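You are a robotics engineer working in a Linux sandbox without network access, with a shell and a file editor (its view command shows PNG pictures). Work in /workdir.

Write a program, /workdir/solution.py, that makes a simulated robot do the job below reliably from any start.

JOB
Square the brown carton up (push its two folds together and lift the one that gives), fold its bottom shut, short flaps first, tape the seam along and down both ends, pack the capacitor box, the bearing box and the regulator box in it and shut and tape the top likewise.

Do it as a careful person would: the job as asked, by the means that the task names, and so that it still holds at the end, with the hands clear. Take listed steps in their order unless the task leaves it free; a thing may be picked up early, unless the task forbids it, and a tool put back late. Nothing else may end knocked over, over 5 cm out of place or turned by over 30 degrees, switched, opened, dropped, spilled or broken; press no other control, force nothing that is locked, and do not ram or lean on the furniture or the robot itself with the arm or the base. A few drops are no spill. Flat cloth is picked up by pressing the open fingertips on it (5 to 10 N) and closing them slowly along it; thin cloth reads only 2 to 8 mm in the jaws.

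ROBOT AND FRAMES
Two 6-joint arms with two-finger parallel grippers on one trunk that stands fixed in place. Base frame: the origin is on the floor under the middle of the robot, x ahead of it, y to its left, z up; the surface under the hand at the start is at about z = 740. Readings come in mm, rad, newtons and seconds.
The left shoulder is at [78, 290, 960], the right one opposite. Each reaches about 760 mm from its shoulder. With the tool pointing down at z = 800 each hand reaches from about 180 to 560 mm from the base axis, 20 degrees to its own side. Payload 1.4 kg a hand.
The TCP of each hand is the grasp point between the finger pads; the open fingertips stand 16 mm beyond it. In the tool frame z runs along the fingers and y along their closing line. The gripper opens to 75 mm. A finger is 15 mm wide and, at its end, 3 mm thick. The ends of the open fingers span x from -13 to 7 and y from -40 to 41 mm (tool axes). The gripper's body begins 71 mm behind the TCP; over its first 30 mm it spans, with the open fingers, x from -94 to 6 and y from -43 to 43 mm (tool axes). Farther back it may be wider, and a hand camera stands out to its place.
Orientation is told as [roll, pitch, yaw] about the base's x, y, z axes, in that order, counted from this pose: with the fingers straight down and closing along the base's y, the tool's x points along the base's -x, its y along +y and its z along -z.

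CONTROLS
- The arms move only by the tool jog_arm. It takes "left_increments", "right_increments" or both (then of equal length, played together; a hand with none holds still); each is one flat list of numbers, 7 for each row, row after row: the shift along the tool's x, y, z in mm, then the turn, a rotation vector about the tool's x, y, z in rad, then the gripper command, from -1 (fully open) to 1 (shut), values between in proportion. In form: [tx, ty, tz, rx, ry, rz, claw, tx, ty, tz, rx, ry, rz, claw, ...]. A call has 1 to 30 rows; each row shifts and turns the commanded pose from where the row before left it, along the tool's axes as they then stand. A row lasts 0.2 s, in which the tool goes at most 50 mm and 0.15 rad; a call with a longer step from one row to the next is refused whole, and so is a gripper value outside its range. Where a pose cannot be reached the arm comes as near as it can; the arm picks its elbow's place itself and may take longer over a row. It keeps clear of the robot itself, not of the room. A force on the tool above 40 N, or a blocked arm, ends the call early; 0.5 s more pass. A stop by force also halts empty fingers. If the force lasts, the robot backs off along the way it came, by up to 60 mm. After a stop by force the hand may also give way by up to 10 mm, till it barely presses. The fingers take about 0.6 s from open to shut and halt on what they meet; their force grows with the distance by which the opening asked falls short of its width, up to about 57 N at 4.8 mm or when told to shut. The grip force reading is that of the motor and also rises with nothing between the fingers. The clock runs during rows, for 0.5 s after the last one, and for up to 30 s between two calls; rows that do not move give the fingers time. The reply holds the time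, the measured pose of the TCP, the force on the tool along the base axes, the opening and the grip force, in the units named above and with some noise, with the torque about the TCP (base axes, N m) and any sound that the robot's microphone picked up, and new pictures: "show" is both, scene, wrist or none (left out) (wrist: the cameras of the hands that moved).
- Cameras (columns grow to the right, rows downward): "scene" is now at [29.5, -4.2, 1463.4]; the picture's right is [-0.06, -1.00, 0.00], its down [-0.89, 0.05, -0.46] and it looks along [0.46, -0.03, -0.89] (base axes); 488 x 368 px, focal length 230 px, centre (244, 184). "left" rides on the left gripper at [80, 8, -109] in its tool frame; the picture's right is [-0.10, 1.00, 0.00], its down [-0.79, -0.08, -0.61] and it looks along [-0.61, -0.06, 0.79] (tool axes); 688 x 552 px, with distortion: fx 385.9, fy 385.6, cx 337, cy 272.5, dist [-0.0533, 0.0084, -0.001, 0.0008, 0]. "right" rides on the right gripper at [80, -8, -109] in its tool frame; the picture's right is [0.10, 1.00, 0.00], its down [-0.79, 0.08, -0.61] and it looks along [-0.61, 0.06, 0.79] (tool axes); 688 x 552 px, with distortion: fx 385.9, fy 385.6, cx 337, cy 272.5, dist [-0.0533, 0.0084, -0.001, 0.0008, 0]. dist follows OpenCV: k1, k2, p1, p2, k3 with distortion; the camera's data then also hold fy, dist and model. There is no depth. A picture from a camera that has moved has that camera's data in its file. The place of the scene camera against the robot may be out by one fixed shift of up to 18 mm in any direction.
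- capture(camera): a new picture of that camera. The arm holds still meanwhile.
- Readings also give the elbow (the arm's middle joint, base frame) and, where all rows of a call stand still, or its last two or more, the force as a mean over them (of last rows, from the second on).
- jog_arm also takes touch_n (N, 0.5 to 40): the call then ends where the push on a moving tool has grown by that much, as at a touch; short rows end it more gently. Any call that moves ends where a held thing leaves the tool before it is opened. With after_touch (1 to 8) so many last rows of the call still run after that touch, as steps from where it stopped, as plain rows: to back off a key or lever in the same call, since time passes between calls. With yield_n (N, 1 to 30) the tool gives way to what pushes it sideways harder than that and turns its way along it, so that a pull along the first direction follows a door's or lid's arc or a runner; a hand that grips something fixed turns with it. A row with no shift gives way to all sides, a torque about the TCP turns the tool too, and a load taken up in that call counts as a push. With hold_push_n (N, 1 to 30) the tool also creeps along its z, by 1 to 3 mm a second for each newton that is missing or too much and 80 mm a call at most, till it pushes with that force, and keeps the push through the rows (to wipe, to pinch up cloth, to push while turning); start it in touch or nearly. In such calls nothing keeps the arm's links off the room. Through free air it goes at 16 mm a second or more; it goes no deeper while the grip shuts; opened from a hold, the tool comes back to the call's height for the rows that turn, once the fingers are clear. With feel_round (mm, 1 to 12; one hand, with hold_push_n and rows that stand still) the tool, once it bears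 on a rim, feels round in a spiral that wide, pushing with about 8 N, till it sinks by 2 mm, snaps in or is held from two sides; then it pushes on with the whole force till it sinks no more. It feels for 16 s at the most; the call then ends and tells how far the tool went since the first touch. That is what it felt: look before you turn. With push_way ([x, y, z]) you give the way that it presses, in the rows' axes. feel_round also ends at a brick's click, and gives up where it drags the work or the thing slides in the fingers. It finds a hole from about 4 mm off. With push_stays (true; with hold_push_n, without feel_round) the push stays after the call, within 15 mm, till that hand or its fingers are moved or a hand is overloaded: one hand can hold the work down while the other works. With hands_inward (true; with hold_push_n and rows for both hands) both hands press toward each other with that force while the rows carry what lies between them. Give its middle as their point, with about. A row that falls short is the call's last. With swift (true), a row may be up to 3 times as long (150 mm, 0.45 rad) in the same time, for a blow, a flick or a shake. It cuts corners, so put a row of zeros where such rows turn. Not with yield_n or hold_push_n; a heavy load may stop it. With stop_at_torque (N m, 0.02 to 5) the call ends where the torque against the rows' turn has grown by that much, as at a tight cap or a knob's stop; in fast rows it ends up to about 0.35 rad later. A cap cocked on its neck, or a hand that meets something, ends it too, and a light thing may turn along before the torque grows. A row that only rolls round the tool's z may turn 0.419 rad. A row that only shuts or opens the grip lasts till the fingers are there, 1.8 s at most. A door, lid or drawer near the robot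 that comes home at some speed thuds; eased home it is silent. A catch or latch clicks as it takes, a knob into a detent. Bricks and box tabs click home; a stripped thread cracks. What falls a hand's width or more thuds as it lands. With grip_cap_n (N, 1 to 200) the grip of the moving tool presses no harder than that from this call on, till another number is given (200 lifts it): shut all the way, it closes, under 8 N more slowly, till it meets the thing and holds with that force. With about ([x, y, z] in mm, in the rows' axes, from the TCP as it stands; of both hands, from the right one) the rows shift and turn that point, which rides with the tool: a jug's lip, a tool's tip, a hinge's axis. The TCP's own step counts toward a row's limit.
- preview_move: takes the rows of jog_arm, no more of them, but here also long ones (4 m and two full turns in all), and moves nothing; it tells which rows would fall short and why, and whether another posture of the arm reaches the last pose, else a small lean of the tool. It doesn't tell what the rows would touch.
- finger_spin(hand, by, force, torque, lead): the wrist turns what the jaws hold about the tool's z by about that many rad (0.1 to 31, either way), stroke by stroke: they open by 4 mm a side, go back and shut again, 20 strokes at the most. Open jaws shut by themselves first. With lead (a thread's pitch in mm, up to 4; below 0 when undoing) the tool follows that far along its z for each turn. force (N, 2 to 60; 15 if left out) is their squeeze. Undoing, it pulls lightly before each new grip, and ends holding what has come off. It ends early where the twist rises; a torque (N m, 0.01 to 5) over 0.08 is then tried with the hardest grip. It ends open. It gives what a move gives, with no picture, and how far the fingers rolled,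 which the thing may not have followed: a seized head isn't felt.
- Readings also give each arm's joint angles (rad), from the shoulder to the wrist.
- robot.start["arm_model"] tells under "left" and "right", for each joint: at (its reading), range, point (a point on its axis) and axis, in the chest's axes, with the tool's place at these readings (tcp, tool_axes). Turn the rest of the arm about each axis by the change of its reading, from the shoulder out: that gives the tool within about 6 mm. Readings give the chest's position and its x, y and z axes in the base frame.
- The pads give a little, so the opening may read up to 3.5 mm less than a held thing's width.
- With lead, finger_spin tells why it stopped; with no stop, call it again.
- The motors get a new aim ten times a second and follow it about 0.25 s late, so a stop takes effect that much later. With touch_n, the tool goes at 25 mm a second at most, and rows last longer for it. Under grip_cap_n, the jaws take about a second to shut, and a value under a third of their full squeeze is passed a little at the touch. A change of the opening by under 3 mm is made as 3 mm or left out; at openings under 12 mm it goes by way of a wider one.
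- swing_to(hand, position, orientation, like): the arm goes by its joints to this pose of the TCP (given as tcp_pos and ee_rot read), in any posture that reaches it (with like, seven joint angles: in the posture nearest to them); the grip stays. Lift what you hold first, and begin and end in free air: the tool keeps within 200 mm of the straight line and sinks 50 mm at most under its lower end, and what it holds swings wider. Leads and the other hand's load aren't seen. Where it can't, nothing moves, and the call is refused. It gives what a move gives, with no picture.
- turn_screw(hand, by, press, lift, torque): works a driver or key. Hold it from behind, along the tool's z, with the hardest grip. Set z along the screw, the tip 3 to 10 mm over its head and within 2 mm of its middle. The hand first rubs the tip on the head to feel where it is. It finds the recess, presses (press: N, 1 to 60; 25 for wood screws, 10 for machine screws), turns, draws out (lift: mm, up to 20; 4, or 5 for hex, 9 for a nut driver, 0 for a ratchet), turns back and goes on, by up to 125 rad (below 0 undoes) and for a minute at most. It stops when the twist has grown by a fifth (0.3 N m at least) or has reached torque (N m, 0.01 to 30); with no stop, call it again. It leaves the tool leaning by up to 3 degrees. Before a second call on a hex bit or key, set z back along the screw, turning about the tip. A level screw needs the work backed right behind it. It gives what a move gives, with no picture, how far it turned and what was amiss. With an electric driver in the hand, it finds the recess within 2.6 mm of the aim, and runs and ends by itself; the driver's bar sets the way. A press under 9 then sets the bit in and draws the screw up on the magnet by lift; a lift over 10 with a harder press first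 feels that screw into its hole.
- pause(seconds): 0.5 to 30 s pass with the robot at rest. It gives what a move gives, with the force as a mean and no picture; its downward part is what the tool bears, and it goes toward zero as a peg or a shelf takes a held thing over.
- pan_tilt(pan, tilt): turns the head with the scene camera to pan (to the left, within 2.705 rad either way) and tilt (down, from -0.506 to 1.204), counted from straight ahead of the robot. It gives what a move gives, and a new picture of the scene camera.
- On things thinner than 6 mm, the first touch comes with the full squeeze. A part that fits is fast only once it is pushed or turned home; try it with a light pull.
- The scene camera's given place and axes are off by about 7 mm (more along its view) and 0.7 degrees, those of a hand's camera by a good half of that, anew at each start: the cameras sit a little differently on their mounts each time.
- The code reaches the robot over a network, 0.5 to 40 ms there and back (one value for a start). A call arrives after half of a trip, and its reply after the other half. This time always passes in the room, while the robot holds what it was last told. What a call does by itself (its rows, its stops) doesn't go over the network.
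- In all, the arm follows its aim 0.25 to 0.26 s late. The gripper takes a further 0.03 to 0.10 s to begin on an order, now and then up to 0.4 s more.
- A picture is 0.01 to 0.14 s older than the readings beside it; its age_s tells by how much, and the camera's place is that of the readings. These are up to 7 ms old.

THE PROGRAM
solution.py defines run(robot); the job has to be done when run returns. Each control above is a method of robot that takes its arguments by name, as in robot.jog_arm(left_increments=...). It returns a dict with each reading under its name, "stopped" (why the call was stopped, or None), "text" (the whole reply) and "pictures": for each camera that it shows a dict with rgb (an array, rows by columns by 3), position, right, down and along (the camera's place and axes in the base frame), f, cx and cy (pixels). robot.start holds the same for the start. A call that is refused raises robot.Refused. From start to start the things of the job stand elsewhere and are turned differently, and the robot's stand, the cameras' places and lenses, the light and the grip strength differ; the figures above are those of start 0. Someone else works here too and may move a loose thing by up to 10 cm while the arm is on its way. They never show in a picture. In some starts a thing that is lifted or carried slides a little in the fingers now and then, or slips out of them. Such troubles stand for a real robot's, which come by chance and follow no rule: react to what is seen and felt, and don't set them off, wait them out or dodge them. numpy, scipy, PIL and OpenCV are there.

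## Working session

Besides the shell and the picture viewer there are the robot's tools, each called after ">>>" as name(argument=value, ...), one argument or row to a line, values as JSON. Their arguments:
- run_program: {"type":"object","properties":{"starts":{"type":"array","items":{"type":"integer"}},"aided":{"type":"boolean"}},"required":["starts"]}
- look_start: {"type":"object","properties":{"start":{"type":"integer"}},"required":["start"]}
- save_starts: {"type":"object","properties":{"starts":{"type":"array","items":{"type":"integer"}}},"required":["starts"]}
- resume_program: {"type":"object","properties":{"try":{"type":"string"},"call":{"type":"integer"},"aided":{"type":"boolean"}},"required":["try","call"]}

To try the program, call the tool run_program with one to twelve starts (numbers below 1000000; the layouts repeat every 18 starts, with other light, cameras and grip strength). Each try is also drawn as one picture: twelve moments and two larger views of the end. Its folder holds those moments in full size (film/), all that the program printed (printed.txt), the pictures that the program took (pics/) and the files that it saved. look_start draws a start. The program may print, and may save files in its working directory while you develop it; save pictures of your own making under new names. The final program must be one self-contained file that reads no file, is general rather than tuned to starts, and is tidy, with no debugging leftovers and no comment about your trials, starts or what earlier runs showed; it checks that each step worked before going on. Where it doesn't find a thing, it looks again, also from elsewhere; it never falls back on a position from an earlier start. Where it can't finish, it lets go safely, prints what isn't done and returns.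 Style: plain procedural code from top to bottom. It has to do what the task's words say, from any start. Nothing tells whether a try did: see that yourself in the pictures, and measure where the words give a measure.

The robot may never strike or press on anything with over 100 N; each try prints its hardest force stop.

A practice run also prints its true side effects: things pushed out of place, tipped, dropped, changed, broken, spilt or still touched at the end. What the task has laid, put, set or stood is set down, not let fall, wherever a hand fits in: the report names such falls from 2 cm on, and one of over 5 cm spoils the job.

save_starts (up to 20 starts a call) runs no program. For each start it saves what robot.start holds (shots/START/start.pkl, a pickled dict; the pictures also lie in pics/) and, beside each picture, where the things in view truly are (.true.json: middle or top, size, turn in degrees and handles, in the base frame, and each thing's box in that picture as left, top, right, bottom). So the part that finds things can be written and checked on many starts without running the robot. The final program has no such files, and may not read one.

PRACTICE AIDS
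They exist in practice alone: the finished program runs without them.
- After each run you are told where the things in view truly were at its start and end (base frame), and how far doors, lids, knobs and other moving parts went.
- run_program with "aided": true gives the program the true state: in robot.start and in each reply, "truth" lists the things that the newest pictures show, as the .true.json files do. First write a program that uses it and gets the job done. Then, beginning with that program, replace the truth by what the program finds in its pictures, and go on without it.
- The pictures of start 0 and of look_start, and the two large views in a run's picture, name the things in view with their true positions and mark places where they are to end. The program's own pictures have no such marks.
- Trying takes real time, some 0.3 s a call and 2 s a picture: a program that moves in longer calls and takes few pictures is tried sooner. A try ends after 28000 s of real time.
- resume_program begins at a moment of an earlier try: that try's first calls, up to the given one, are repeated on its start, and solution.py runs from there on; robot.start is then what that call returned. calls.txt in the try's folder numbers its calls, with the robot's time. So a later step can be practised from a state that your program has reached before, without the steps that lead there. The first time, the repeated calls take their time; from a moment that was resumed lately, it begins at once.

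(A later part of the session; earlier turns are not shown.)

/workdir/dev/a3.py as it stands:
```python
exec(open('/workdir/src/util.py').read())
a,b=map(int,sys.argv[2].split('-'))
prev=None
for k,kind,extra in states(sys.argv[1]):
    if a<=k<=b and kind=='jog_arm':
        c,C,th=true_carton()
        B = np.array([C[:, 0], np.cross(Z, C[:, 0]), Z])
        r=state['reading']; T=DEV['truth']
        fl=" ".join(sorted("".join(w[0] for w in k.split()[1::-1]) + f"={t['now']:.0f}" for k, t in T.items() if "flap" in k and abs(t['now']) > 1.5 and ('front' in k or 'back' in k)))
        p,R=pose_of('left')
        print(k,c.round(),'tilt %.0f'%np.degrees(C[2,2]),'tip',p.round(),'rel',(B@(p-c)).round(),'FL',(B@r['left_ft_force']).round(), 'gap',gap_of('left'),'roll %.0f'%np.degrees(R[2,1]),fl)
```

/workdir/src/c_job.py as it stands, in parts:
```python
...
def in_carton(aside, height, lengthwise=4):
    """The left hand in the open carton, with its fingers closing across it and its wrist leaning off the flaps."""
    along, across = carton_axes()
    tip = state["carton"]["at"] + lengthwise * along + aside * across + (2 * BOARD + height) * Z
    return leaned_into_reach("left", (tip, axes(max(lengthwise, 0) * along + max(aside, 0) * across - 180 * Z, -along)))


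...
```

>>> run_program(
  starts=[81,82,83,84,85,86,87,88,89,90],
  aided=true,
)

```text
start 81: the program ran to its end; ended at 849 s after 573 calls; force stops 0; side effects: none; picture: runs/101_start81/film.png
truly, at the start (base frame, mm): brown carton middle [476.0, -199.0, 742.0], turned -76.0 degrees; capacitor box middle [268.0, -6.0, 758.0], turned -163.0 degrees; brown carton inside top [433.0, -210.0, 818.0], turned -76.0 degrees; bearing box middle [277.0, -84.0, 754.0], turned -130.0 degrees; regulator box middle [531.0, 12.0, 762.0], turned -88.0 degrees; brown carton front bottom flap middle [390.0, -221.0, 742.0], turned to 0.0 degrees (shut 90.0, open 0.0); brown carton left bottom flap middle [385.0, -186.0, 748.0], turned to 0.0 degrees (shut 90.0, open 0.0); brown carton back bottom flap middle [428.0, -366.0, 751.0], turned to 0.0 degrees (shut 90.0, open 0.0); brown carton left wall middle [467.0, -165.0, 748.0], turned to 2.0 degrees (shut 90.0, open 0.0); brown carton back wall middle [514.0, -344.0, 751.0], turned to 178.0 degrees (shut 90.0, open 0.0); brown carton left top flap middle [550.0, -143.0, 748.0], turned to 0.0 degrees (shut 90.0, open 0.0); brown carton front top flap middle [562.0, -177.0, 742.0], turned to 0.0 degrees (shut 90.0, open 0.0); brown carton back top flap middle [600.0, -322.0, 751.0], turned to 0.0 degrees (shut 90.0, open 0.0)
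truly, at the end (base frame, mm): brown carton middle [512.0, -67.0, 792.0], turned -89.0 degrees; red tape gun middle [368.0, -670.0, 769.0], turned 13.0 degrees; brown carton left top flap middle [436.0, 3.0, 836.0], turned to 95.0 degrees (shut 90.0, open 0.0)
truly, parts that move: brown carton front bottom flap turns from 90 (shut) to 0 (open) degrees: 0 at the start, -7 to 90.4 on the way, 90 at the end; brown carton left bottom flap turns from 90 (shut) to 0 (open) degrees: 0 at the start, 0 to 172 on the way, 89.7 at the end; brown carton back bottom flap turns from 90 (shut) to 0 (open) degrees: 0 at the start, -3.8 to 90.3 on the way, 90.1 at the end; brown carton left wall turns from 90 (shut) to 0 (open) degrees: 2 at the start, 2 to 135 on the way, 87.4 at the end; brown carton back wall turns from 90 (shut) to 0 (open) degrees: 178 at the start, 45 to 178 on the way, 92.6 at the end; brown carton left top flap turns from 90 (shut) to 0 (open) degrees: 0 at the start, 0 to 172 on the way, 95 at the end; brown carton front top flap turns from 90 (shut) to 0 (open) degrees: 0 at the start, -5.2 to 90.5 on the way, 90.4 at the end; brown carton back top flap turns from 90 (shut) to 0 (open) degrees: 0 at the start, -6.7 to 90.4 on the way, 90.3 at the end

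start 82: the program ran to its end; ended at 870 s after 579 calls; force stops 0; side effects: none; picture: runs/101_start82/film.png
truly, at the start (base frame, mm): brown carton middle [290.0, -125.0, 742.0], turned -90.0 degrees; capacitor box middle [424.0, 26.0, 758.0], turned -12.0 degrees; brown carton inside top [245.0, -125.0, 818.0], turned -90.0 degrees; bearing box middle [283.0, 155.0, 754.0], turned -90.0 degrees; regulator box middle [427.0, 170.0, 762.0], turned -36.0 degrees; brown carton left wall middle [290.0, -90.0, 748.0], turned to 2.0 degrees (shut 90.0, open 0.0); brown carton left top flap middle [375.0, -90.0, 748.0], turned to 0.0 degrees (shut 90.0, open 0.0); brown carton front top flap middle [379.0, -125.0, 742.0], turned to 0.0 degrees (shut 90.0, open 0.0); brown carton left bottom flap middle [205.0, -90.0, 748.0], turned to 0.0 degrees (shut 90.0, open 0.0); brown carton front bottom flap middle [201.0, -125.0, 742.0], turned to 0.0 degrees (shut 90.0, open 0.0); brown carton back wall middle [290.0, -275.0, 751.0], turned to 178.0 degrees (shut 90.0, open 0.0); brown carton back top flap middle [379.0, -275.0, 751.0], turned to 0.0 degrees (shut 90.0, open 0.0); brown carton back bottom flap middle [201.0, -275.0, 751.0], turned to 0.0 degrees (shut 90.0, open 0.0); carton leaflet middle [669.0, -200.0, 873.0], turned -90.0 degrees
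truly, at the end (base frame, mm): regulator box middle [428.0, -85.0, 768.0], turned -94.0 degrees; red tape gun middle [297.0, -559.0, 769.0], turned 17.0 degrees; brown carton left top flap middle [433.0, -3.0, 838.0], turned to 92.3 degrees (shut 90.0, open 0.0)
truly, parts that move: brown carton left wall turns from 90 (shut) to 0 (open) degrees: 2 at the start, 2 to 135 on the way, 87.4 at the end; brown carton left top flap turns from 90 (shut) to 0 (open) degrees: 0 at the start, 0 to 172 on the way, 92.3 at the end; brown carton front top flap turns from 90 (shut) to 0 (open) degrees: 0 at the start, -4 to 90.2 on the way, 90.2 at the end; brown carton left bottom flap turns from 90 (shut) to 0 (open) degrees: 0 at the start, 0 to 172 on the way, 90 at the end; brown carton front bottom flap turns from 90 (shut) to 0 (open) degrees: 0 at the start, -8.8 to 90.5 on the way, 90.2 at the end; brown carton back wall turns from 90 (shut) to 0 (open) degrees: 178 at the start, 45 to 178 on the way, 92.6 at the end; brown carton back top flap turns from 90 (shut) to 0 (open) degrees: 0 at the start, -8.5 to 90.4 on the way, 90.3 at the end; brown carton back bottom flap turns from 90 (shut) to 0 (open) degrees: 0 at the start, -3.7 to 90.4 on the way, 90.2 at the end

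start 83: the program ran to its end; ended at 1429 s after 983 calls; force stops 0; side effects: pk gun is still touched; picture: runs/101_start83/film.png
truly, at the start (base frame, mm): brown carton middle [340.0, -143.0, 742.0], turned -88.0 degrees; capacitor box middle [232.0, 101.0, 758.0], turned -39.0 degrees; brown carton inside top [296.0, -145.0, 818.0], turned -88.0 degrees; bearing box middle [504.0, 117.0, 754.0], turned 130.0 degrees; regulator box middle [437.0, 233.0, 762.0], turned -48.0 degrees; brown carton back wall middle [346.0, -293.0, 751.0], turned to 178.0 degrees (shut 90.0, open 0.0); brown carton back bottom flap middle [258.0, -297.0, 751.0], turned to 0.0 degrees (shut 90.0, open 0.0); brown carton left wall middle [339.0, -108.0, 748.0], turned to 2.0 degrees (shut 90.0, open 0.0); brown carton front bottom flap middle [251.0, -147.0, 742.0], turned to 0.0 degrees (shut 90.0, open 0.0); brown carton back top flap middle [435.0, -289.0, 751.0], turned to 0.0 degrees (shut 90.0, open 0.0); brown carton left bottom flap middle [254.0, -112.0, 748.0], turned to 0.0 degrees (shut 90.0, open 0.0); brown carton front top flap middle [429.0, -140.0, 742.0], turned to 0.0 degrees (shut 90.0, open 0.0); brown carton left top flap middle [423.0, -105.0, 748.0], turned to 0.0 degrees (shut 90.0, open 0.0); red tape gun middle [367.0, -548.0, 769.0], turned 3.0 degrees; carton leaflet middle [710.0, -177.0, 873.0], turned -77.0 degrees
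truly, at the end (base frame, mm): brown carton middle [453.0, -252.0, 792.0], turned -54.0 degrees; regulator box middle [404.0, -291.0, 766.0], turned -53.0 degrees; red tape gun middle [464.0, -538.0, 946.0], turned 118.0 degrees; brown carton right top flap middle [435.0, -360.0, 838.0], turned to 91.0 degrees (shut 90.0, open 0.0); brown carton right wall middle [459.0, -390.0, 792.0], turned to 87.5 degrees (shut 90.0, open 0.0); brown carton back top flap middle [350.0, -335.0, 875.0], turned to 34.4 degrees (shut 90.0, open 0.0); brown carton front top flap middle [428.0, -270.0, 866.0], turned to 53.5 degrees (shut 90.0, open 0.0); brown carton back wall middle [333.0, -348.0, 792.0], turned to 92.5 degrees (shut 90.0, open 0.0); brown carton right bottom flap middle [435.0, -360.0, 745.0], turned to 89.7 degrees (shut 90.0, open 0.0); brown carton left top flap middle [350.0, -240.0, 836.0], turned to 95.2 degrees (shut 90.0, open 0.0); brown carton left wall middle [327.0, -210.0, 792.0], turned to 87.5 degrees (shut 90.0, open 0.0)
truly, parts that move: brown carton back wall turns from 90 (shut) to 0 (open) degrees: 178 at the start, 45 to 178 on the way, 92.5 at the end; brown carton back bottom flap turns from 90 (shut) to 0 (open) degrees: 0 at the start, -5.7 to 90.3 on the way, 90.1 at the end; brown carton left wall turns from 90 (shut) to 0 (open) degrees: 2 at the start, 2 to 135 on the way, 87.5 at the end; brown carton front bottom flap turns from 90 (shut) to 0 (open) degrees: 0 at the start, -5.7 to 90.3 on the way, 90 at the end; brown carton back top flap turns from 90 (shut) to 0 (open) degrees: 0 at the start, -4.8 to 79.6 on the way, 34.4 at the end; brown carton left bottom flap turns from 90 (shut) to 0 (open) degrees: 0 at the start, -0.6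 to 172 on the way, 89.9 at the end; brown carton front top flap turns from 90 (shut) to 0 (open) degrees: 0 at the start, -6.4 to 90.8 on the way, 53.5 at the end; brown carton left top flap turns from 90 (shut) to 0 (open) degrees: 0 at the start, 0 to 172 on the way, 95.2 at the end

start 84: the program ran to its end; ended at 810 s after 551 calls; force stops 0; side effects: pk gun is still touched; picture: runs/101_start84/film.png
truly, at the start (base frame, mm): brown carton middle [437.0, -228.0, 742.0], turned -83.0 degrees; capacitor box middle [405.0, -35.0, 758.0], turned -55.0 degrees; brown carton inside top [393.0, -233.0, 818.0], turned -83.0 degrees; bearing box middle [550.0, -30.0, 754.0], turned -40.0 degrees; regulator box middle [605.0, 68.0, 762.0], turned -153.0 degrees; brown carton front bottom flap middle [349.0, -239.0, 742.0], turned to 0.0 degrees (shut 90.0, open 0.0); brown carton left bottom flap middle [349.0, -203.0, 748.0], turned to 0.0 degrees (shut 90.0, open 0.0); brown carton back bottom flap middle [367.0, -387.0, 751.0], turned to 0.0 degrees (shut 90.0, open 0.0); brown carton left wall middle [433.0, -193.0, 748.0], turned to 2.0 degrees (shut 90.0, open 0.0); brown carton back wall middle [455.0, -377.0, 751.0], turned to 178.0 degrees (shut 90.0, open 0.0); brown carton left top flap middle [517.0, -183.0, 748.0], turned to 0.0 degrees (shut 90.0, open 0.0); brown carton front top flap middle [525.0, -217.0, 742.0], turned to 0.0 degrees (shut 90.0, open 0.0); brown carton back top flap middle [543.0, -366.0, 751.0], turned to 0.0 degrees (shut 90.0, open 0.0)
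truly, at the end (base frame, mm): brown carton middle [445.0, -222.0, 792.0], turned -55.0 degrees; capacitor box middle [429.0, -240.0, 763.0], turned -58.0 degrees; bearing box middle [339.0, -297.0, 757.0], turned -55.0 degrees; regulator box middle [379.0, -272.0, 768.0], turned 123.0 degrees; red tape gun middle [467.0, -531.0, 938.0], turned 37.0 degrees; brown carton left top flap middle [343.0, -208.0, 838.0], turned to 91.1 degrees (shut 90.0, open 0.0); brown carton back top flap middle [323.0, -316.0, 881.0], turned to 0.1 degrees (shut 90.0, open 0.0); brown carton left wall middle [319.0, -178.0, 792.0], turned to 87.4 degrees (shut 90.0, open 0.0); brown carton back wall middle [323.0, -316.0, 792.0], turned to 92.6 degrees (shut 90.0, open 0.0); brown carton front top flap middle [422.0, -238.0, 869.0], turned to 47.5 degrees (shut 90.0, open 0.0); brown carton left bottom flap middle [343.0, -208.0, 745.0], turned to 89.7 degrees (shut 90.0, open 0.0); brown carton right top flap middle [425.0, -330.0, 836.0], turned to 94.8 degrees (shut 90.0, open 0.0); brown carton right bottom flap middle [425.0, -330.0, 745.0], turned to 89.7 degrees (shut 90.0, open 0.0)
truly, parts that move: brown carton front bottom flap turns from 90 (shut) to 0 (open) degrees: 0 at the start, -11.6 to 90.4 on the way, 90.1 at the end; brown carton left bottom flap turns from 90 (shut) to 0 (open) degrees: 0 at the start, 0 to 168.5 on the way, 89.7 at the end; brown carton back bottom flap turns from 90 (shut) to 0 (open) degrees: 0 at the start, -6.9 to 90.4 on the way, 90.1 at the end; brown carton left wall turns from 90 (shut) to 0 (open) degrees: 2 at the start, 2 to 132.4 on the way, 87.4 at the end; brown carton back wall turns from 90 (shut) to 0 (open) degrees: 178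 at the start, 47.6 to 178 on the way, 92.6 at the end; brown carton left top flap turns from 90 (shut) to 0 (open) degrees: 0 at the start, -0.7 to 172 on the way, 91.1 at the end; brown carton front top flap turns from 90 (shut) to 0 (open) degrees: 0 at the start, -6.7 to 83 on the way, 47.5 at the end; brown carton back top flap turns from 90 (shut) to 0 (open) degrees: 0 at the start, -7.5 to 53.1 on the way, 0.1 at the end

start 85: the program ran to its end; ended at 926 s after 619 calls; force stops 0; side effects: none; picture: runs/101_start85/film.png
truly, at the start (base frame, mm): brown carton middle [468.0, -87.0, 742.0], turned -102.0 degrees; capacitor box middle [257.0, 167.0, 758.0], turned -68.0 degrees; brown carton inside top [425.0, -78.0, 818.0], turned -102.0 degrees; bearing box middle [605.0, 115.0, 754.0], turned -73.0 degrees; regulator box middle [409.0, 190.0, 762.0], turned 120.0 degrees; brown carton back bottom flap middle [350.0, -215.0, 751.0], turned to 0.0 degrees (shut 90.0, open 0.0); brown carton front bottom flap middle [381.0, -69.0, 742.0], turned to 0.0 degrees (shut 90.0, open 0.0); brown carton left bottom flap middle [392.0, -35.0, 748.0], turned to 0.0 degrees (shut 90.0, open 0.0); brown carton back wall middle [437.0, -234.0, 751.0], turned to 178.0 degrees (shut 90.0, open 0.0); brown carton left wall middle [475.0, -53.0, 748.0], turned to 2.0 degrees (shut 90.0, open 0.0); brown carton back top flap middle [524.0, -252.0, 751.0], turned to 0.0 degrees (shut 90.0, open 0.0); brown carton front top flap middle [555.0, -106.0, 742.0], turned to 0.0 degrees (shut 90.0, open 0.0); brown carton left top flap middle [559.0, -70.0, 748.0], turned to 0.0 degrees (shut 90.0, open 0.0)
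truly, at the end (base frame, mm): regulator box middle [424.0, -70.0, 766.0], turned 92.0 degrees; red tape gun middle [411.0, -575.0, 769.0], turned 11.0 degrees; brown carton left wall middle [424.0, 42.0, 792.0], turned to 87.4 degrees (shut 90.0, open 0.0); brown carton left top flap middle [426.0, 4.0, 836.0], turned to 94.7 degrees (shut 90.0, open 0.0)
truly, parts that move: brown carton back bottom flap turns from 90 (shut) to 0 (open) degrees: 0 at the start, -5.9 to 90.4 on the way, 90.2 at the end; brown carton front bottom flap turns from 90 (shut) to 0 (open) degrees: 0 at the start, -5.4 to 90.4 on the way, 90.1 at the end; brown carton left bottom flap turns from 90 (shut) to 0 (open) degrees: 0 at the start, 0 to 172 on the way, 90.5 at the end; brown carton back wall turns from 90 (shut) to 0 (open) degrees: 178 at the start, 45 to 178 on the way, 92.6 at the end; brown carton left wall turns from 90 (shut) to 0 (open) degrees: 2 at the start, 2 to 135 on the way, 87.4 at the end; brown carton back top flap turns from 90 (shut) to 0 (open) degrees: 0 at the start, -3.7 to 90.2 on the way, 90.1 at the end; brown carton front top flap turns from 90 (shut) to 0 (open) degrees: 0 at the start, -4.9 to 90.4 on the way, 90.4 at the end; brown carton left top flap turns from 90 (shut) to 0 (open) degrees: 0 at the start, 0 to 172 on the way, 94.7 at the end

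start 86: the program ran to its end; ended at 1013 s after 675 calls; force stops 0; side effects: none; picture: runs/101_start86/film.png
truly, at the start (base frame, mm): brown carton middle [417.0, -188.0, 742.0], turned -61.0 degrees; capacitor box middle [414.0, 105.0, 758.0], turned -90.0 degrees; brown carton inside top [378.0, -210.0, 818.0], turned -61.0 degrees; bearing box middle [513.0, 166.0, 754.0], turned 126.0 degrees; regulator box middle [618.0, -21.0, 762.0], turned -139.0 degrees; brown carton left bottom flap middle [325.0, -199.0, 748.0], turned to 0.0 degrees (shut 90.0, open 0.0); brown carton front bottom flap middle [339.0, -231.0, 742.0], turned to 0.0 degrees (shut 90.0, open 0.0); brown carton left wall middle [400.0, -158.0, 748.0], turned to 2.0 degrees (shut 90.0, open 0.0); brown carton back bottom flap middle [412.0, -362.0, 751.0], turned to 0.0 degrees (shut 90.0, open 0.0); brown carton back wall middle [489.0, -319.0, 751.0], turned to 178.0 degrees (shut 90.0, open 0.0); brown carton left top flap middle [474.0, -116.0, 748.0], turned to 0.0 degrees (shut 90.0, open 0.0); brown carton front top flap middle [495.0, -145.0, 742.0], turned to 0.0 degrees (shut 90.0, open 0.0); brown carton back top flap middle [567.0, -276.0, 751.0], turned to 0.0 degrees (shut 90.0, open 0.0)
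truly, at the end (base frame, mm): regulator box middle [437.0, -68.0, 768.0], turned -92.0 degrees; red tape gun middle [465.0, -626.0, 769.0], turned 2.0 degrees; brown carton left wall middle [426.0, 42.0, 792.0], turned to 87.4 degrees (shut 90.0, open 0.0); brown carton left top flap middle [429.0, 5.0, 835.0], turned to 96.1 degrees (shut 90.0, open 0.0)
truly, parts that move: brown carton left bottom flap turns from 90 (shut) to 0 (open) degrees: 0 at the start, 0 to 172 on the way, 89.8 at the end; brown carton front bottom flap turns from 90 (shut) to 0 (open) degrees: 0 at the start, -8.5 to 90.5 on the way, 90.1 at the end; brown carton left wall turns from 90 (shut) to 0 (open) degrees: 2 at the start, 2 to 135 on the way, 87.4 at the end; brown carton back bottom flap turns from 90 (shut) to 0 (open) degrees: 0 at the start, -5 to 90.5 on the way, 90.2 at the end; brown carton back wall turns from 90 (shut) to 0 (open) degrees: 178 at the start, 45 to 178 on the way, 92.6 at the end; brown carton left top flap turns from 90 (shut) to 0 (open) degrees: 0 at the start, 0 to 172 on the way, 96.1 at the end; brown carton front top flap turns from 90 (shut) to 0 (open) degrees: 0 at the start, -5 to 90.4 on the way, 90.4 at the end; brown carton back top flap turns from 90 (shut) to 0 (open) degrees: 0 at the start, -6.9 to 90.5 on the way, 90.4 at the end

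start 87: the program ran to its end; ended at 978 s after 686 calls; force stops 0; side effects: none; picture: runs/101_start87/film.png
truly, at the start (base frame, mm): brown carton middle [350.0, 5.0, 742.0], turned -85.0 degrees; capacitor box middle [532.0, 264.0, 758.0], turned 0.0 degrees; brown carton inside top [306.0, 2.0, 818.0], turned -85.0 degrees; bearing box middle [614.0, 100.0, 754.0], turned 90.0 degrees; regulator box middle [438.0, 223.0, 762.0], turned 109.0 degrees; brown carton front bottom flap middle [262.0, -2.0, 742.0], turned to 0.0 degrees (shut 90.0, open 0.0); brown carton left bottom flap middle [263.0, 33.0, 748.0], turned to 0.0 degrees (shut 90.0, open 0.0); brown carton back bottom flap middle [274.0, -151.0, 751.0], turned to 0.0 degrees (shut 90.0, open 0.0); brown carton left wall middle [348.0, 40.0, 748.0], turned to 2.0 degrees (shut 90.0, open 0.0); brown carton back wall middle [362.0, -144.0, 751.0], turned to 178.0 degrees (shut 90.0, open 0.0); brown carton left top flap middle [432.0, 47.0, 748.0], turned to 0.0 degrees (shut 90.0, open 0.0); brown carton front top flap middle [439.0, 12.0, 742.0], turned to 0.0 degrees (shut 90.0, open 0.0); brown carton back top flap middle [451.0, -137.0, 751.0], turned to 0.0 degrees (shut 90.0, open 0.0)
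truly, at the end (base frame, mm): capacitor box middle [488.0, -80.0, 764.0], turned -91.0 degrees; regulator box middle [435.0, -69.0, 768.0], turned 90.0 degrees; red tape gun middle [529.0, -496.0, 769.0], turned 26.0 degrees; brown carton left wall middle [428.0, 43.0, 792.0], turned to 88.2 degrees (shut 90.0, open 0.0); brown carton left top flap middle [431.0, 5.0, 836.0], turned to 95.0 degrees (shut 90.0, open 0.0)
truly, parts that move: brown carton front bottom flap turns from 90 (shut) to 0 (open) degrees: 0 at the start, -8.5 to 90.5 on the way, 90.2 at the end; brown carton left bottom flap turns from 90 (shut) to 0 (open) degrees: 0 at the start, 0 to 172 on the way, 89.8 at the end; brown carton back bottom flap turns from 90 (shut) to 0 (open) degrees: 0 at the start, -5.4 to 90.4 on the way, 90.2 at the end; brown carton left wall turns from 90 (shut) to 0 (open) degrees: 2 at the start, 2 to 135 on the way, 88.2 at the end; brown carton back wall turns from 90 (shut) to 0 (open) degrees: 178 at the start, 45 to 178 on the way, 91.8 at the end; brown carton left top flap turns from 90 (shut) to 0 (open) degrees: 0 at the start, 0 to 172 on the way, 95 at the end; brown carton front top flap turns from 90 (shut) to 0 (open) degrees: 0 at the start, -5.3 to 90.5 on the way, 90.5 at the end; brown carton back top flap turns from 90 (shut) to 0 (open) degrees: 0 at the start, -5.9 to 90.4 on the way, 90.3 at the end

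start 88: the program ran to its end; ended at 810 s after 548 calls; force stops 0; side effects: none; picture: runs/101_start88/film.png
truly, at the start (base frame, mm): brown carton middle [375.0, -67.0, 742.0], turned -87.0 degrees; capacitor box middle [365.0, 196.0, 758.0], turned -130.0 degrees; brown carton inside top [330.0, -69.0, 818.0], turned -87.0 degrees; bearing box middle [471.0, 190.0, 754.0], turned 100.0 degrees; regulator box middle [423.0, 92.0, 762.0], turned 172.0 degrees; brown carton front bottom flap middle [286.0, -72.0, 742.0], turned to 0.0 degrees (shut 90.0, open 0.0); brown carton left bottom flap middle [288.0, -36.0, 748.0], turned to 0.0 degrees (shut 90.0, open 0.0); brown carton left wall middle [373.0, -32.0, 748.0], turned to 2.0 degrees (shut 90.0, open 0.0); brown carton back bottom flap middle [293.0, -221.0, 751.0], turned to 0.0 degrees (shut 90.0, open 0.0); brown carton back wall middle [382.0, -217.0, 751.0], turned to 178.0 degrees (shut 90.0, open 0.0); brown carton front top flap middle [463.0, -63.0, 742.0], turned to 0.0 degrees (shut 90.0, open 0.0); brown carton left top flap middle [458.0, -28.0, 748.0], turned to 0.0 degrees (shut 90.0, open 0.0); brown carton back top flap middle [471.0, -213.0, 751.0], turned to 0.0 degrees (shut 90.0, open 0.0); red tape gun middle [374.0, -470.0, 769.0], turned 10.0 degrees
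truly, at the end (base frame, mm): red tape gun middle [374.0, -465.0, 769.0], turned 9.0 degrees
truly, parts that move: brown carton front bottom flap turns from 90 (shut) to 0 (open) degrees: 0 at the start, -10 to 90.3 on the way, 90.1 at the end; brown carton left bottom flap turns from 90 (shut) to 0 (open) degrees: 0 at the start, 0 to 168.2 on the way, 89.7 at the end; brown carton left wall turns from 90 (shut) to 0 (open) degrees: 2 at the start, 2 to 135 on the way, 87.4 at the end; brown carton back bottom flap turns from 90 (shut) to 0 (open) degrees: 0 at the start, -4.7 to 90.3 on the way, 90 at the end; brown carton back wall turns from 90 (shut) to 0 (open) degrees: 178 at the start, 45 to 178 on the way, 92.6 at the end; brown carton front top flap turns from 90 (shut) to 0 (open) degrees: 0 at the start, -3.9 to 90.3 on the way, 90.3 at the end; brown carton left top flap turns from 90 (shut) to 0 (open) degrees: 0 at the start, -2.5 to 166.8 on the way, 90 at the end; brown carton back top flap turns from 90 (shut) to 0 (open) degrees: 0 at the start, -8.7 to 90.3 on the way, 90.3 at the end

start 89: the program ran to its end; ended at 816 s after 558 calls; force stops 0; side effects: none; picture: runs/101_start89/film.png
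truly, at the start (base frame, mm): brown carton middle [290.0, -25.0, 742.0], turned -90.0 degrees; capacitor box middle [392.0, 158.0, 758.0], turned -68.0 degrees; brown carton inside top [245.0, -25.0, 818.0], turned -90.0 degrees; bearing box middle [414.0, 297.0, 754.0], turned 44.0 degrees; regulator box middle [501.0, 176.0, 762.0], turned 169.0 degrees; brown carton back wall middle [290.0, -175.0, 751.0], turned to 178.0 degrees (shut 90.0, open 0.0); brown carton back top flap middle [379.0, -175.0, 751.0], turned to 0.0 degrees (shut 90.0, open 0.0); brown carton front top flap middle [379.0, -25.0, 742.0], turned to 0.0 degrees (shut 90.0, open 0.0); brown carton left wall middle [290.0, 10.0, 748.0], turned to 2.0 degrees (shut 90.0, open 0.0); brown carton left top flap middle [375.0, 10.0, 748.0], turned to 0.0 degrees (shut 90.0, open 0.0); brown carton back bottom flap middle [201.0, -175.0, 751.0], turned to 0.0 degrees (shut 90.0, open 0.0); brown carton left bottom flap middle [205.0, 10.0, 748.0], turned to 0.0 degrees (shut 90.0, open 0.0); carton leaflet middle [669.0, -100.0, 873.0], turned -90.0 degrees; red tape gun middle [304.0, -466.0, 769.0], turned 10.0 degrees
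truly, at the end (base frame, mm): capacitor box middle [488.0, -66.0, 763.0], turned -86.0 degrees; regulator box middle [437.0, -70.0, 768.0], turned 95.0 degrees; red tape gun middle [309.0, -474.0, 769.0], turned 5.0 degrees; brown carton left wall middle [422.0, 41.0, 792.0], turned to 87.4 degrees (shut 90.0, open 0.0); brown carton left top flap middle [427.0, 4.0, 834.0], turned to 98.1 degrees (shut 90.0, open 0.0)
truly, parts that move: brown carton back wall turns from 90 (shut) to 0 (open) degrees: 178 at the start, 45 to 178 on the way, 92.6 at the end; brown carton back top flap turns from 90 (shut) to 0 (open) degrees: 0 at the start, -5.7 to 90.2 on the way, 90.2 at the end; brown carton front top flap turns from 90 (shut) to 0 (open) degrees: 0 at the start, -6 to 90.5 on the way, 90.5 at the end; brown carton left wall turns from 90 (shut) to 0 (open) degrees: 2 at the start, 2 to 135 on the way, 87.4 at the end; brown carton left top flap turns from 90 (shut) to 0 (open) degrees: 0 at the start, -2 to 172 on the way, 98.1 at the end; brown carton back bottom flap turns from 90 (shut) to 0 (open) degrees: 0 at the start, -6.5 to 90.3 on the way, 90.1 at the end; brown carton left bottom flap turns from 90 (shut) to 0 (open) degrees: 0 at the start, 0 to 172 on the way, 92.9 at the end; brown carton front bottom flap turns from 90 (shut) to 0 (open) degrees: 0 at the start, -4.6 to 90.5 on the way, 90.2 at the end

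start 90: the program ran to its end; ended at 894 s after 601 calls; force stops 0; side effects: none; picture: runs/101_start90/film.png
truly, at the start (base frame, mm): brown carton middle [332.0, -89.0, 742.0], turned -85.0 degrees; capacitor box middle [369.0, 84.0, 758.0], turned -72.0 degrees; brown carton inside top [288.0, -93.0, 818.0], turned -85.0 degrees; bearing box middle [536.0, 183.0, 754.0], turned 44.0 degrees; regulator box middle [416.0, 187.0, 762.0], turned 102.0 degrees; brown carton back wall middle [346.0, -238.0, 751.0], turned to 178.0 degrees (shut 90.0, open 0.0); brown carton back top flap middle [434.0, -230.0, 751.0], turned to 0.0 degrees (shut 90.0, open 0.0); brown carton left wall middle [329.0, -54.0, 748.0], turned to 2.0 degrees (shut 90.0, open 0.0); brown carton back bottom flap middle [257.0, -246.0, 751.0], turned to 0.0 degrees (shut 90.0, open 0.0); brown carton front top flap middle [421.0, -81.0, 742.0], turned to 0.0 degrees (shut 90.0, open 0.0); brown carton left top flap middle [414.0, -46.0, 748.0], turned to 0.0 degrees (shut 90.0, open 0.0); brown carton front bottom flap middle [244.0, -97.0, 742.0], turned to 0.0 degrees (shut 90.0, open 0.0); brown carton left bottom flap middle [245.0, -62.0, 748.0], turned to 0.0 degrees (shut 90.0, open 0.0); red tape gun middle [426.0, -434.0, 769.0], turned 14.0 degrees; carton leaflet middle [723.0, -225.0, 873.0], turned -96.0 degrees
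truly, at the end (base frame, mm): brown carton middle [506.0, -66.0, 792.0], turned -89.0 degrees; red tape gun middle [431.0, -430.0, 769.0], turned 11.0 degrees; brown carton left top flap middle [430.0, 4.0, 839.0], turned to 90.9 degrees (shut 90.0, open 0.0)
truly, parts that move: brown carton back wall turns from 90 (shut) to 0 (open) degrees: 178 at the start, 45 to 178 on the way, 92.5 at the end; brown carton back top flap turns from 90 (shut) to 0 (open) degrees: 0 at the start, -6.4 to 90.4 on the way, 90.4 at the end; brown carton left wall turns from 90 (shut) to 0 (open) degrees: 2 at the start, 2 to 135 on the way, 87.5 at the end; brown carton back bottom flap turns from 90 (shut) to 0 (open) degrees: 0 at the start, -6 to 90.2 on the way, 90 at the end; brown carton front top flap turns from 90 (shut) to 0 (open) degrees: 0 at the start, -5.7 to 90.4 on the way, 90.3 at the end; brown carton left top flap turns from 90 (shut) to 0 (open) degrees: 0 at the start, -1.6 to 172 on the way, 90.9 at the end; brown carton front bottom flap turns from 90 (shut) to 0 (open) degrees: 0 at the start, -5.6 to 90.4 on the way, 90 at the end; brown carton left bottom flap turns from 90 (shut) to 0 (open) degrees: 0 at the start, 0 to 172 on the way, 89.7 at the end
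```

```bash
cd /workdir; ./s 101 | grep -v "snap, rip'\]\| tape \[\|== put\|leant\| v .* box" | cut -c1-150; /tmp/pk 101; ./l 101 | grep again | sed 's/.*again//; s/|.*//' | tr -d '\n' | cut -c1-900
```

```text
#### 101_start81
 ## 542 ['heard: snap, rip, snap, rip, snap']
 573 == end t=849 real=834 | w=87 tl=95 [435 -71 792] yaw -89
#### 101_start82
 ## 547 ['heard: snap, rip, snap, rip, snap']
 579 == end t=870 real=823 | w=87 tl=92 [432 -77 794] yaw -89
#### 101_start83
 234 !! the long flaps did not shut | w=87 bb=66 bf=45 bl=96 br=89 [414 -249 874] yaw -52 tilt [-0 -81 -9]
 658 !! the tape does not run from end to end | w=87 tb=44 tf=54 tl=95 tr=91 [451 -251 792] yaw -47
 766 !! the tape does not run from end to end | w=87 tb=34 tf=54 tl=95 tr=91 [391 -287 792] yaw -56
 875 !! the tape does not run from end to end | w=87 tb=34 tf=54 tl=95 tr=91 [393 -294 792] yaw -52
 983 !! the tape does not run from end to end | w=88 tb=34 tf=54 tl=95 tr=91 [393 -300 792] yaw -54
require:321 < tape_seam:1492 < attempt:1636 RuntimeError('the tape does not run from end to end')
 983 failed | w=88 tb=34 tf=54 tl=95 tr=91 [393 -300 792] yaw -54
#### 101_start84
 ## 515 ["left hand out of reach, approached as far as the arm can: row 15 (row 15: the arm would meet the robot's body; short by 4.0 mm and 0.087 rad
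 515 !! a move fell short | w=87 tb=5 tf=48 tl=91 tr=95 [391 -267 793] yaw -55 cap [2 -29 -54] -3/3 reg [0 -25 6] -2/3
 ## 527 ["left hand out of reach, approached as far as the arm can: row 21 (row 21: the arm would meet the robot's body; short by 9.0 mm and 0.0 rad)"
 527 !! a move fell short | w=87 tf=48 tl=91 tr=95 [384 -269 792] yaw -55 cap [2 -29 -54] -3/3 reg [-0 -24 6] -2/3 bea [-3 -35 53] -0/0
 ## 539 ["left hand out of reach, approached as far as the arm can: row 21 (row 21: the arm would meet the robot's body; short by 8.0 mm and 0.0 rad)"
 539 !! a move fell short | w=87 tf=48 tl=91 tr=95 [384 -269 792] yaw -55 cap [2 -29 -54] -3/3 reg [-0 -24 6] -2/3 bea [-3 -35 53] -0/0
 ## 551 ["left hand out of reach, approached as far as the arm can: row 21 (row 21: the arm would meet the robot's body; short by 9.0 mm and 0.0 rad)"
 551 !! a move fell short | w=87 tf=48 tl=91 tr=95 [384 -269 792] yaw -55 cap [2 -29 -54] -3/3 reg [-0 -24 6] -2/3 bea [-3 -35 53] -0/0
require:321 < move:253 < crease_long_flap:1117 < attempt:1636 RuntimeError('a move fell short')
 551 failed | w=87 tf=48 tl=91 tr=95 [384 -269 792] yaw -55 cap [2 -29 -54] -3/3 reg [-0 -24 6] -2/3 bea [-3 -35 53] -0/0
#### 101_start85
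 619 == end t=926 real=852 | w=87 tl=95 [425 -70 792] yaw -89
#### 101_start86
 207 !! what was held slipped out of the fingers | w=87 bl=95 [373 -32 866] yaw -93
 336 !! what was held slipped out of the fingers | w=87 bb=90 bf=90 bl=95 br=97 [409 -256 866] yaw -54
 675 == end t=1013 real=942 | w=87 tl=96 [430 -69 792] yaw -88
#### 101_start87
 36 !! the bearing box was moved | w=2 [356 -69 746] yaw -85
 323 !! what was held slipped out of the fingers | w=88 [359 -16 792] yaw -90
 390 !! what was held slipped out of the fingers | w=88 [361 -17 792] yaw -89 cap [3 -28 -53] -4/3
 412 !! what was held slipped out of the fingers | w=88 [361 -17 792] yaw -89 cap [3 -28 -53] -4/3
 686 == end t=978 real=872 | w=88 tl=95 [433 -69 792] yaw -87
#### 101_start88
 548 == end t=810 real=796
#### 101_start89
 ## 546 ["stopped in row 1 (right hand): the arm was blocked (arm near the robot's body); the commanded pose is now the measured one"]
 546 !! a move was stopped (stopped in row 1 (right hand): the arm was blocked (arm near the robot's body); the commanded pose is now the measured one
 558 == end t=816 real=806 | w=87 tl=98 [430 -70 792] yaw -86
#### 101_start90
 156 !! what was held slipped out of the fingers | w=87 bl=102 [360 -18 866] yaw -91
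 563 !! what was held slipped out of the fingers | w=88 tb=90 tf=90 tl=91 tr=94 [414 -257 792] yaw -54
 601 == end t=894 real=847 | w=88 tl=91 [429 -70 793] yaw -89

81  |cap (1,-2,6) |bea  [75 -2] [5] (5,-8,15) [75 34] [7] (4,-7,14) |reg  [-7 35] [6 9] (5,-5,12) [32 44] [9 10] (1,-1,3) => cap [-2 -27 -58] 0/0 reg [-5 -24 -1] 2/3 bea [5 -34 53] 3/0
82  |cap (0,-2,5) |bea  [75 -5] [4] (4,-8,12) [75 23] [2] (6,-5,11) [75 25] [2] (2,-4,11) |reg  [-1 26] [2 14] (6,-9,8) [38 27] [1 9] (0,-2,3) => cap [1 -28 -52] 1/3 reg [8 -24 9] -5/3 bea [-1 -34 53] -4/0
83  |cap (3,-5,11) |bea  [75 4] [6] (8,-11,22)**** [75 42] [9] (3,-6,14) |reg  [-7 37] [10 9] (9,-11,22)**** [16 54] [9 -3] (1,-5,12) => cap [2 -28 -57] 0/3 reg [0 -24 -9] -2/3 bea [-6 -34 48] -8/0
84  |cap (2,-1,5) |bea  [75 -3] [3] (2,-5,10) [75 24] [5] (2,-2,6) [75 29] [5] (1,-4,10) |reg  [-3 32] [3 5] (5,-4,9) [41 32] [3 5] (0,0,1) => cap [4 -28 -55] -2/3 reg [0 -22 5] -3/0 bea [-2 -34 52] -2/0
85  |cap (2,-5,10) |bea  [75 -2] [13] (7,-10,16) [75 29] [10] (3,-6,13) |reg  [2 27] [10 9] (7,-10,15)** [35 37] [9 2] (0,0,8) => cap [1 -28 -57] -0/3 reg [0 -26 1] 2/0 bea [-0 -34 51] 2/0
86  |cap (0,-3,4) |bea  [75 0] [1] (7,-11,19)** [75 36] [0] (2,-4,10) |reg  [-7 37] [2 7] (6,-8,16)*** [23 48] [2 -0] (0,-2,8) => cap [-5 -28 -57] -0/3 reg [-3 -24 -5] -3/3 bea [-6 -34 50] -10/0
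87  |cap  323 !! what was held slipped out of the fingers (1,-2,4) |bea  [75 -0] [2] (6,-9,16) [75 37] [3]  390 !! what was held slipped out of the fingers  412 !! what was held slipped out of the fingers  [75 37] [4] (3,-5,10) |reg  [-6 37] [4 10] (6,-7,13)** [29 48] [2 5] (0,0,2) => cap [2 -28 -57] -0/3 reg [-2 -24 -3] -3/3 bea [8 -34 50] 1/0
88  |cap (1,-1,4) |bea  [75 1] [9] (3,-5,10) [75 32] [7] (3,-5,12) |reg  [-6 34] [7 9] (5,-4,9) [42 35] [2 8] (0,-2,4) => cap [6 -28 -57] 0/3 reg [0 -22 1] -4/0 bea [2 -35 53] -3/0
89  |cap (2,-4,8) |bea  [75 0] [9] (6,-11,18) [75 44] [11] (2,-5,12) |reg  [-8 42] [12 4] (9,-6,18)* [23 50] [10 2] (2,-4,10) => cap [0 -28 -58] 0/3 reg [1 -24 -6] 0/3 bea [-4 -35 50] 3/0
90  |cap (0,-4,6) |bea  [75 -3] [6] (5,-9,16) [75 34] [6] (3,-5,11) |reg  [-2 34] [8 5] (8,-8,13) [29 40] [5 -0] (0,-2,7) => cap [-4 -28 -58] 1/3 reg [4 -24 -2] 4/3 bea [-3 -35 51] 4/0
 [-4 -1 0]  [-2 0 0]  [-1 1 0]  [-1 0 0]  [-1 -1 0]  [-1 -1 0]  [1 2 0]  [2 4 0]  [1 3 0]  [-1 4 0]  [-1 2 0]  [-0 3 0]  [-5 -1 0]  [-5 1 0]  [-6 -1 0]  [-4 -2 0]  [-3 -0 0]  [-5 -3 0]  [4 4 0]  [8 4 0]  [3 -2 0]  [1 4 0]  [2 4 0]  [2 3 0]  [-3 1 0]  [-2 2 0]  [-2 -0 0]  [-2 -1 0]  [-3 0 0]  [-2 0 0]  [-3 2 0]  [-3 1 0]  [-4 3 0]  [-3 -1 0]  [-3 -1 0]  [-4 -1 0]  [-4 1 0]  [-3 1 0]  [-4 3 0]  [-3 0 0]  [-3 0 0]  [-3 1 0]  [-3 1 0]  [-3 1 0]  [-3 0 0]  [-3 0 0]  [4 2 0]  [3 -2 0]  [4 -0 0]  [3 -1 0]  [2 1 0]  [5 0 0]  [-4 -4 0]  [-4 -1 0]  [-2 -2 0]  [-2 -1 0]  [-2 -3 0]  [-1 -4 0]  [1 -1 0]  [-3 -4 0]  [0 -1 0]  [-0 -2 0]  [0 -2 0] 
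```

```bash
cd /workdir; sed -i 's/axes(max(lengthwise, 0) \* along + max(aside, 0)/axes((lengthwise + 8) * along + max(aside, 0)/' src/c_job.py; sed -n '/^def flap_pinch/,/^def gun_grasp/p' src/c_job.py; ./l 101.84 | sed -n '/far long flap of the top/,$p' | cut -c1-200 | head -8;  python3 /tmp/a3.py 101.84 505-527; grep -n "^51[0-6]" runs/101_start84/calls.txt | cut -c1-150
```

```text
def flap_pinch(side, depth, radius, angle):
    """The left hand at the left end of a long flap that is bent by an angle."""
    along, across = carton_axes()
    up = blend(Z, -side * across, angle)
    swing = turn(max(rad(-88) - state["carton"]["yaw"], 0) * Z)
    return long_hinge(side) + (depth - LENGTH / 2) * along + radius * up, swing @ axes(along - 0.35 * up, -up)


def roll_long_flap(side, pinch):
    """Slides the carton by the pinched flap and rolls that over its hinge, or back up where it does not go down."""
    state["holding"].add("left")
    state["carton"].update(FAR_CREASE_SITE if side > 0 else TAPE_SITE)
    move({"left": [pinch(0)]}, step=20, spin=0.08)
    along = carton_axes()[0]
    move({"left": [loaded("left", pinch(angle), -7 * Z, long_hinge(side) - 30 * along, side * min(angle / 40, 0.35) * along)
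                   for angle in (0, 0, 10, 20, 35, 50, 65, 82)]}, step=10, spin=0.1)
    note("rolled", np.degrees(turn_between(pinch(82)[1], pose_of("left")[1])))
    if np.linalg.norm(turn_between(pinch(82)[1], pose_of("left")[1])) > rad(10):
        move({"left": [pinch(angle) for angle in (50, 25, 0, -15, 0)]}, step=12)
        return 0.0
    ask("pause", seconds=6)
    move({"left": [pinch(65), pinch(43)]}, step=12)
    return 43.0


def crease_long_flap(name):
    """Pinches the left end of a long flap and folds it down, so that it stays leaning over the carton."""
    look_at_carton()
    flaps, side = state["carton"]["flaps"], 1 if name == "far" else -1
    if flaps[name]:
        return
    move({"left": route("left", flap_pinch(side, -40, 100, 0)) + [flap_pinch(side, -30, 60, 0)]}, opening=45)
    confirm_carton()

    # Fingers that miss the flap go deeper; those that butt on the other flap's edge take it nearer to its hinge.
    depth, radius = 19, 58
    for _ in range(3):
        move({"left": [flap_pinch(side, depth, radius, 0)]}, step=20)
        if grip("left", 0, grip_cap_n=200) < 1:
            depth += 13
        else:
            flaps[name] = roll_long_flap(side, partial(flap_pinch, side, depth, radius))
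            depth, radius = depth - 6, 48
        grip("left", 30)
        if flaps[name]:
            break
    move({"left": [shifted(flap_pinch(side, -27, 60, flaps[name]), 8 * X)]})
    require(flaps[name], f"the {name} long flap did not fold")


# ---------------------------------------------------------------- the tape gun

def gun_grasp(place, yaw):
 491 == fold the far long flap of the top t=703 real=616 | w=87 tl=92 [360 -22 792] yaw -92 cap [2 -28 -54] -3/3 reg [0 -22 7] -2/0
 498 rolled [3.5 0.6 -2 ] | w=87 tf=83 tl=91 tr=95 [413 -191 792] yaw -82 cap [1 -29 -52] -4/3 reg [-0 -24 8] -3/3
 502 == fold the near long flap of the top t=729 real=650 | w=87 tf=46 tl=91 tr=95 [414 -194 792] yaw -83 cap [1 -29 -53] -4/3 reg [0 -24 7] -2/3
 509 rolled [5.4 -4.8 8.9] | w=87 tb=53 tf=48 tl=91 tr=95 [418 -281 826] yaw -53 tilt [11 74 12] cap [1 -29 -52] -4/18 reg [-0 -25 8] -3/14
 ## 515 ["left hand out of reach, approached as far as the arm can: row 15 (row 15: the arm would meet the robot's body; short by 4.0 mm and 0.087 rad)"]
 515 !! a move fell short | w=87 tb=5 tf=48 tl=91 tr=95 [391 -267 793] yaw -55 cap [2 -29 -54] -3/3 reg [0 -25 6] -2/3
 ## 527 ["left hand out of reach, approached as far as the arm can: row 21 (row 21: the arm would meet the robot's body; short by 9.0 mm and 0.0 rad)"]
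 527 !! a move fell short | w=87 tf=48 tl=91 tr=95 [384 -269 792] yaw -55 cap [2 -29 -54] -3/3 reg [-0 -24 6] -2/3 bea [-3 -35 53] -0/0
506 [ 414. -194.  792.] tilt 0 tip [ 323. -110.  903.] rel [-95. -80. 111.] FL [-4. -2.  0.] gap 44.4 roll 0 tf=46
507 [ 413. -193.  792.] tilt -0 tip [ 321. -112.  904.] rel [-94. -79. 111.] FL [-3. -1.  1.] gap 2.4 roll -0 tb=-3 tf=46
508 [ 404. -250.  792.] tilt -0 tip [ 292. -223.  903.] rel [-89. -74. 111.] FL [-5.  3.  0.] gap 2.4 roll 1 tb=-3 tf=46
509 [ 418. -281.  826.] tilt 12 tip [ 357. -195.  889.] rel [-92.   3.  62.] FL [-3.  2. 16.] gap 3.8 roll -55 tb=53 tf=48
510 [ 388. -272.  796.] tilt 0 tip [ 284. -240.  910.] rel [-88. -67. 114.] FL [ 2. -2. -0.] gap 2.4 roll -1 tf=48
511 [ 387. -271.  792.] tilt 0 tip [ 285. -238.  907.] rel [-85. -65. 115.] FL [ 1. -1. -0.] gap 29.4 roll -1 tf=48
512 [ 387. -271.  792.] tilt 0 tip [ 282. -229.  894.] rel [-95. -63. 102.] FL [ 2. -0.  1.] gap 29.4 roll -0 tf=48
513 [ 391. -270.  792.] tilt 0 tip [ 281. -230.  894.] rel [-94. -68. 102.] FL [ 0. -1.  0.] gap 2.4 roll -1 tb=-2 tf=48
514 [ 391. -269.  792.] tilt 0 tip [ 281. -230.  894.] rel [-94. -68. 102.] FL [2. 0. 0.] gap 2.4 roll -1 tb=-2 tf=48
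515 [ 391. -267.  793.] tilt 0 tip [ 286. -224.  890.] rel [-96. -61.  98.] FL [ 1. -1.  9.] gap 2.4 roll -7 tb=5 tf=48
516 [ 391. -267.  792.] tilt -0 tip [ 286. -224.  890.] rel [-96. -61.  98.] FL [ 1. -1.  8.] gap 2.4 roll -7 tb=5 tf=48
517 [ 391. -267.  792.] tilt 0 tip [ 286. -224.  890.] rel [-96. -61.  98.] FL [ 2. -0.  9.] gap 2.4 roll -7 tb=5 tf=48
518 [ 391. -267.  792.] tilt -0 tip [ 286. -224.  890.] rel [-96. -61.  98.] FL [ 1. -0.  8.] gap 2.4 roll -7 tb=5 tf=48
520 [ 386. -267.  793.] tilt 0 tip [ 273. -229.  895.] rel [-95. -73. 102.] FL [-5.  2.  1.] gap 2.4 roll 0 tb=-3 tf=48
521 [ 386. -269.  792.] tilt 0 tip [ 272. -232.  895.] rel [-95. -73. 103.] FL [-2.  2.  0.] gap 14.3 roll 1 tf=48
522 [ 384. -269.  792.] tilt 0 tip [ 260. -241.  963.] rel [-94. -85. 170.] FL [ 1.  1. -2.] gap 14.3 roll 1 tf=48
523 [ 384. -269.  792.] tilt 0 tip [ 259. -241.  962.] rel [-95. -86. 169.] FL [ 0.  0. -1.] gap 74.9 roll 1 tf=48
524 [ 384. -269.  792.] tilt 0 tip [ 317.  369. 1051.] rel [-560.  313.  259.] FL [ 0. -0. -2.] gap 74.9 roll 3 tf=48
527 [ 384. -269.  792.] tilt 0 tip [ 240. -198.  916.] rel [-141.  -77.  124.] FL [-0. -1.  1.] gap 44.8 roll -0 tf=48
510:510 747.1 s jog_arm
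511:511 748.0 s jog_arm
512:512 748.7 s jog_arm
513:513 749.6 s jog_arm
514:514 750.4 s jog_arm
515:515 753.9 s jog_arm
516:516 755.0 s jog_arm
```

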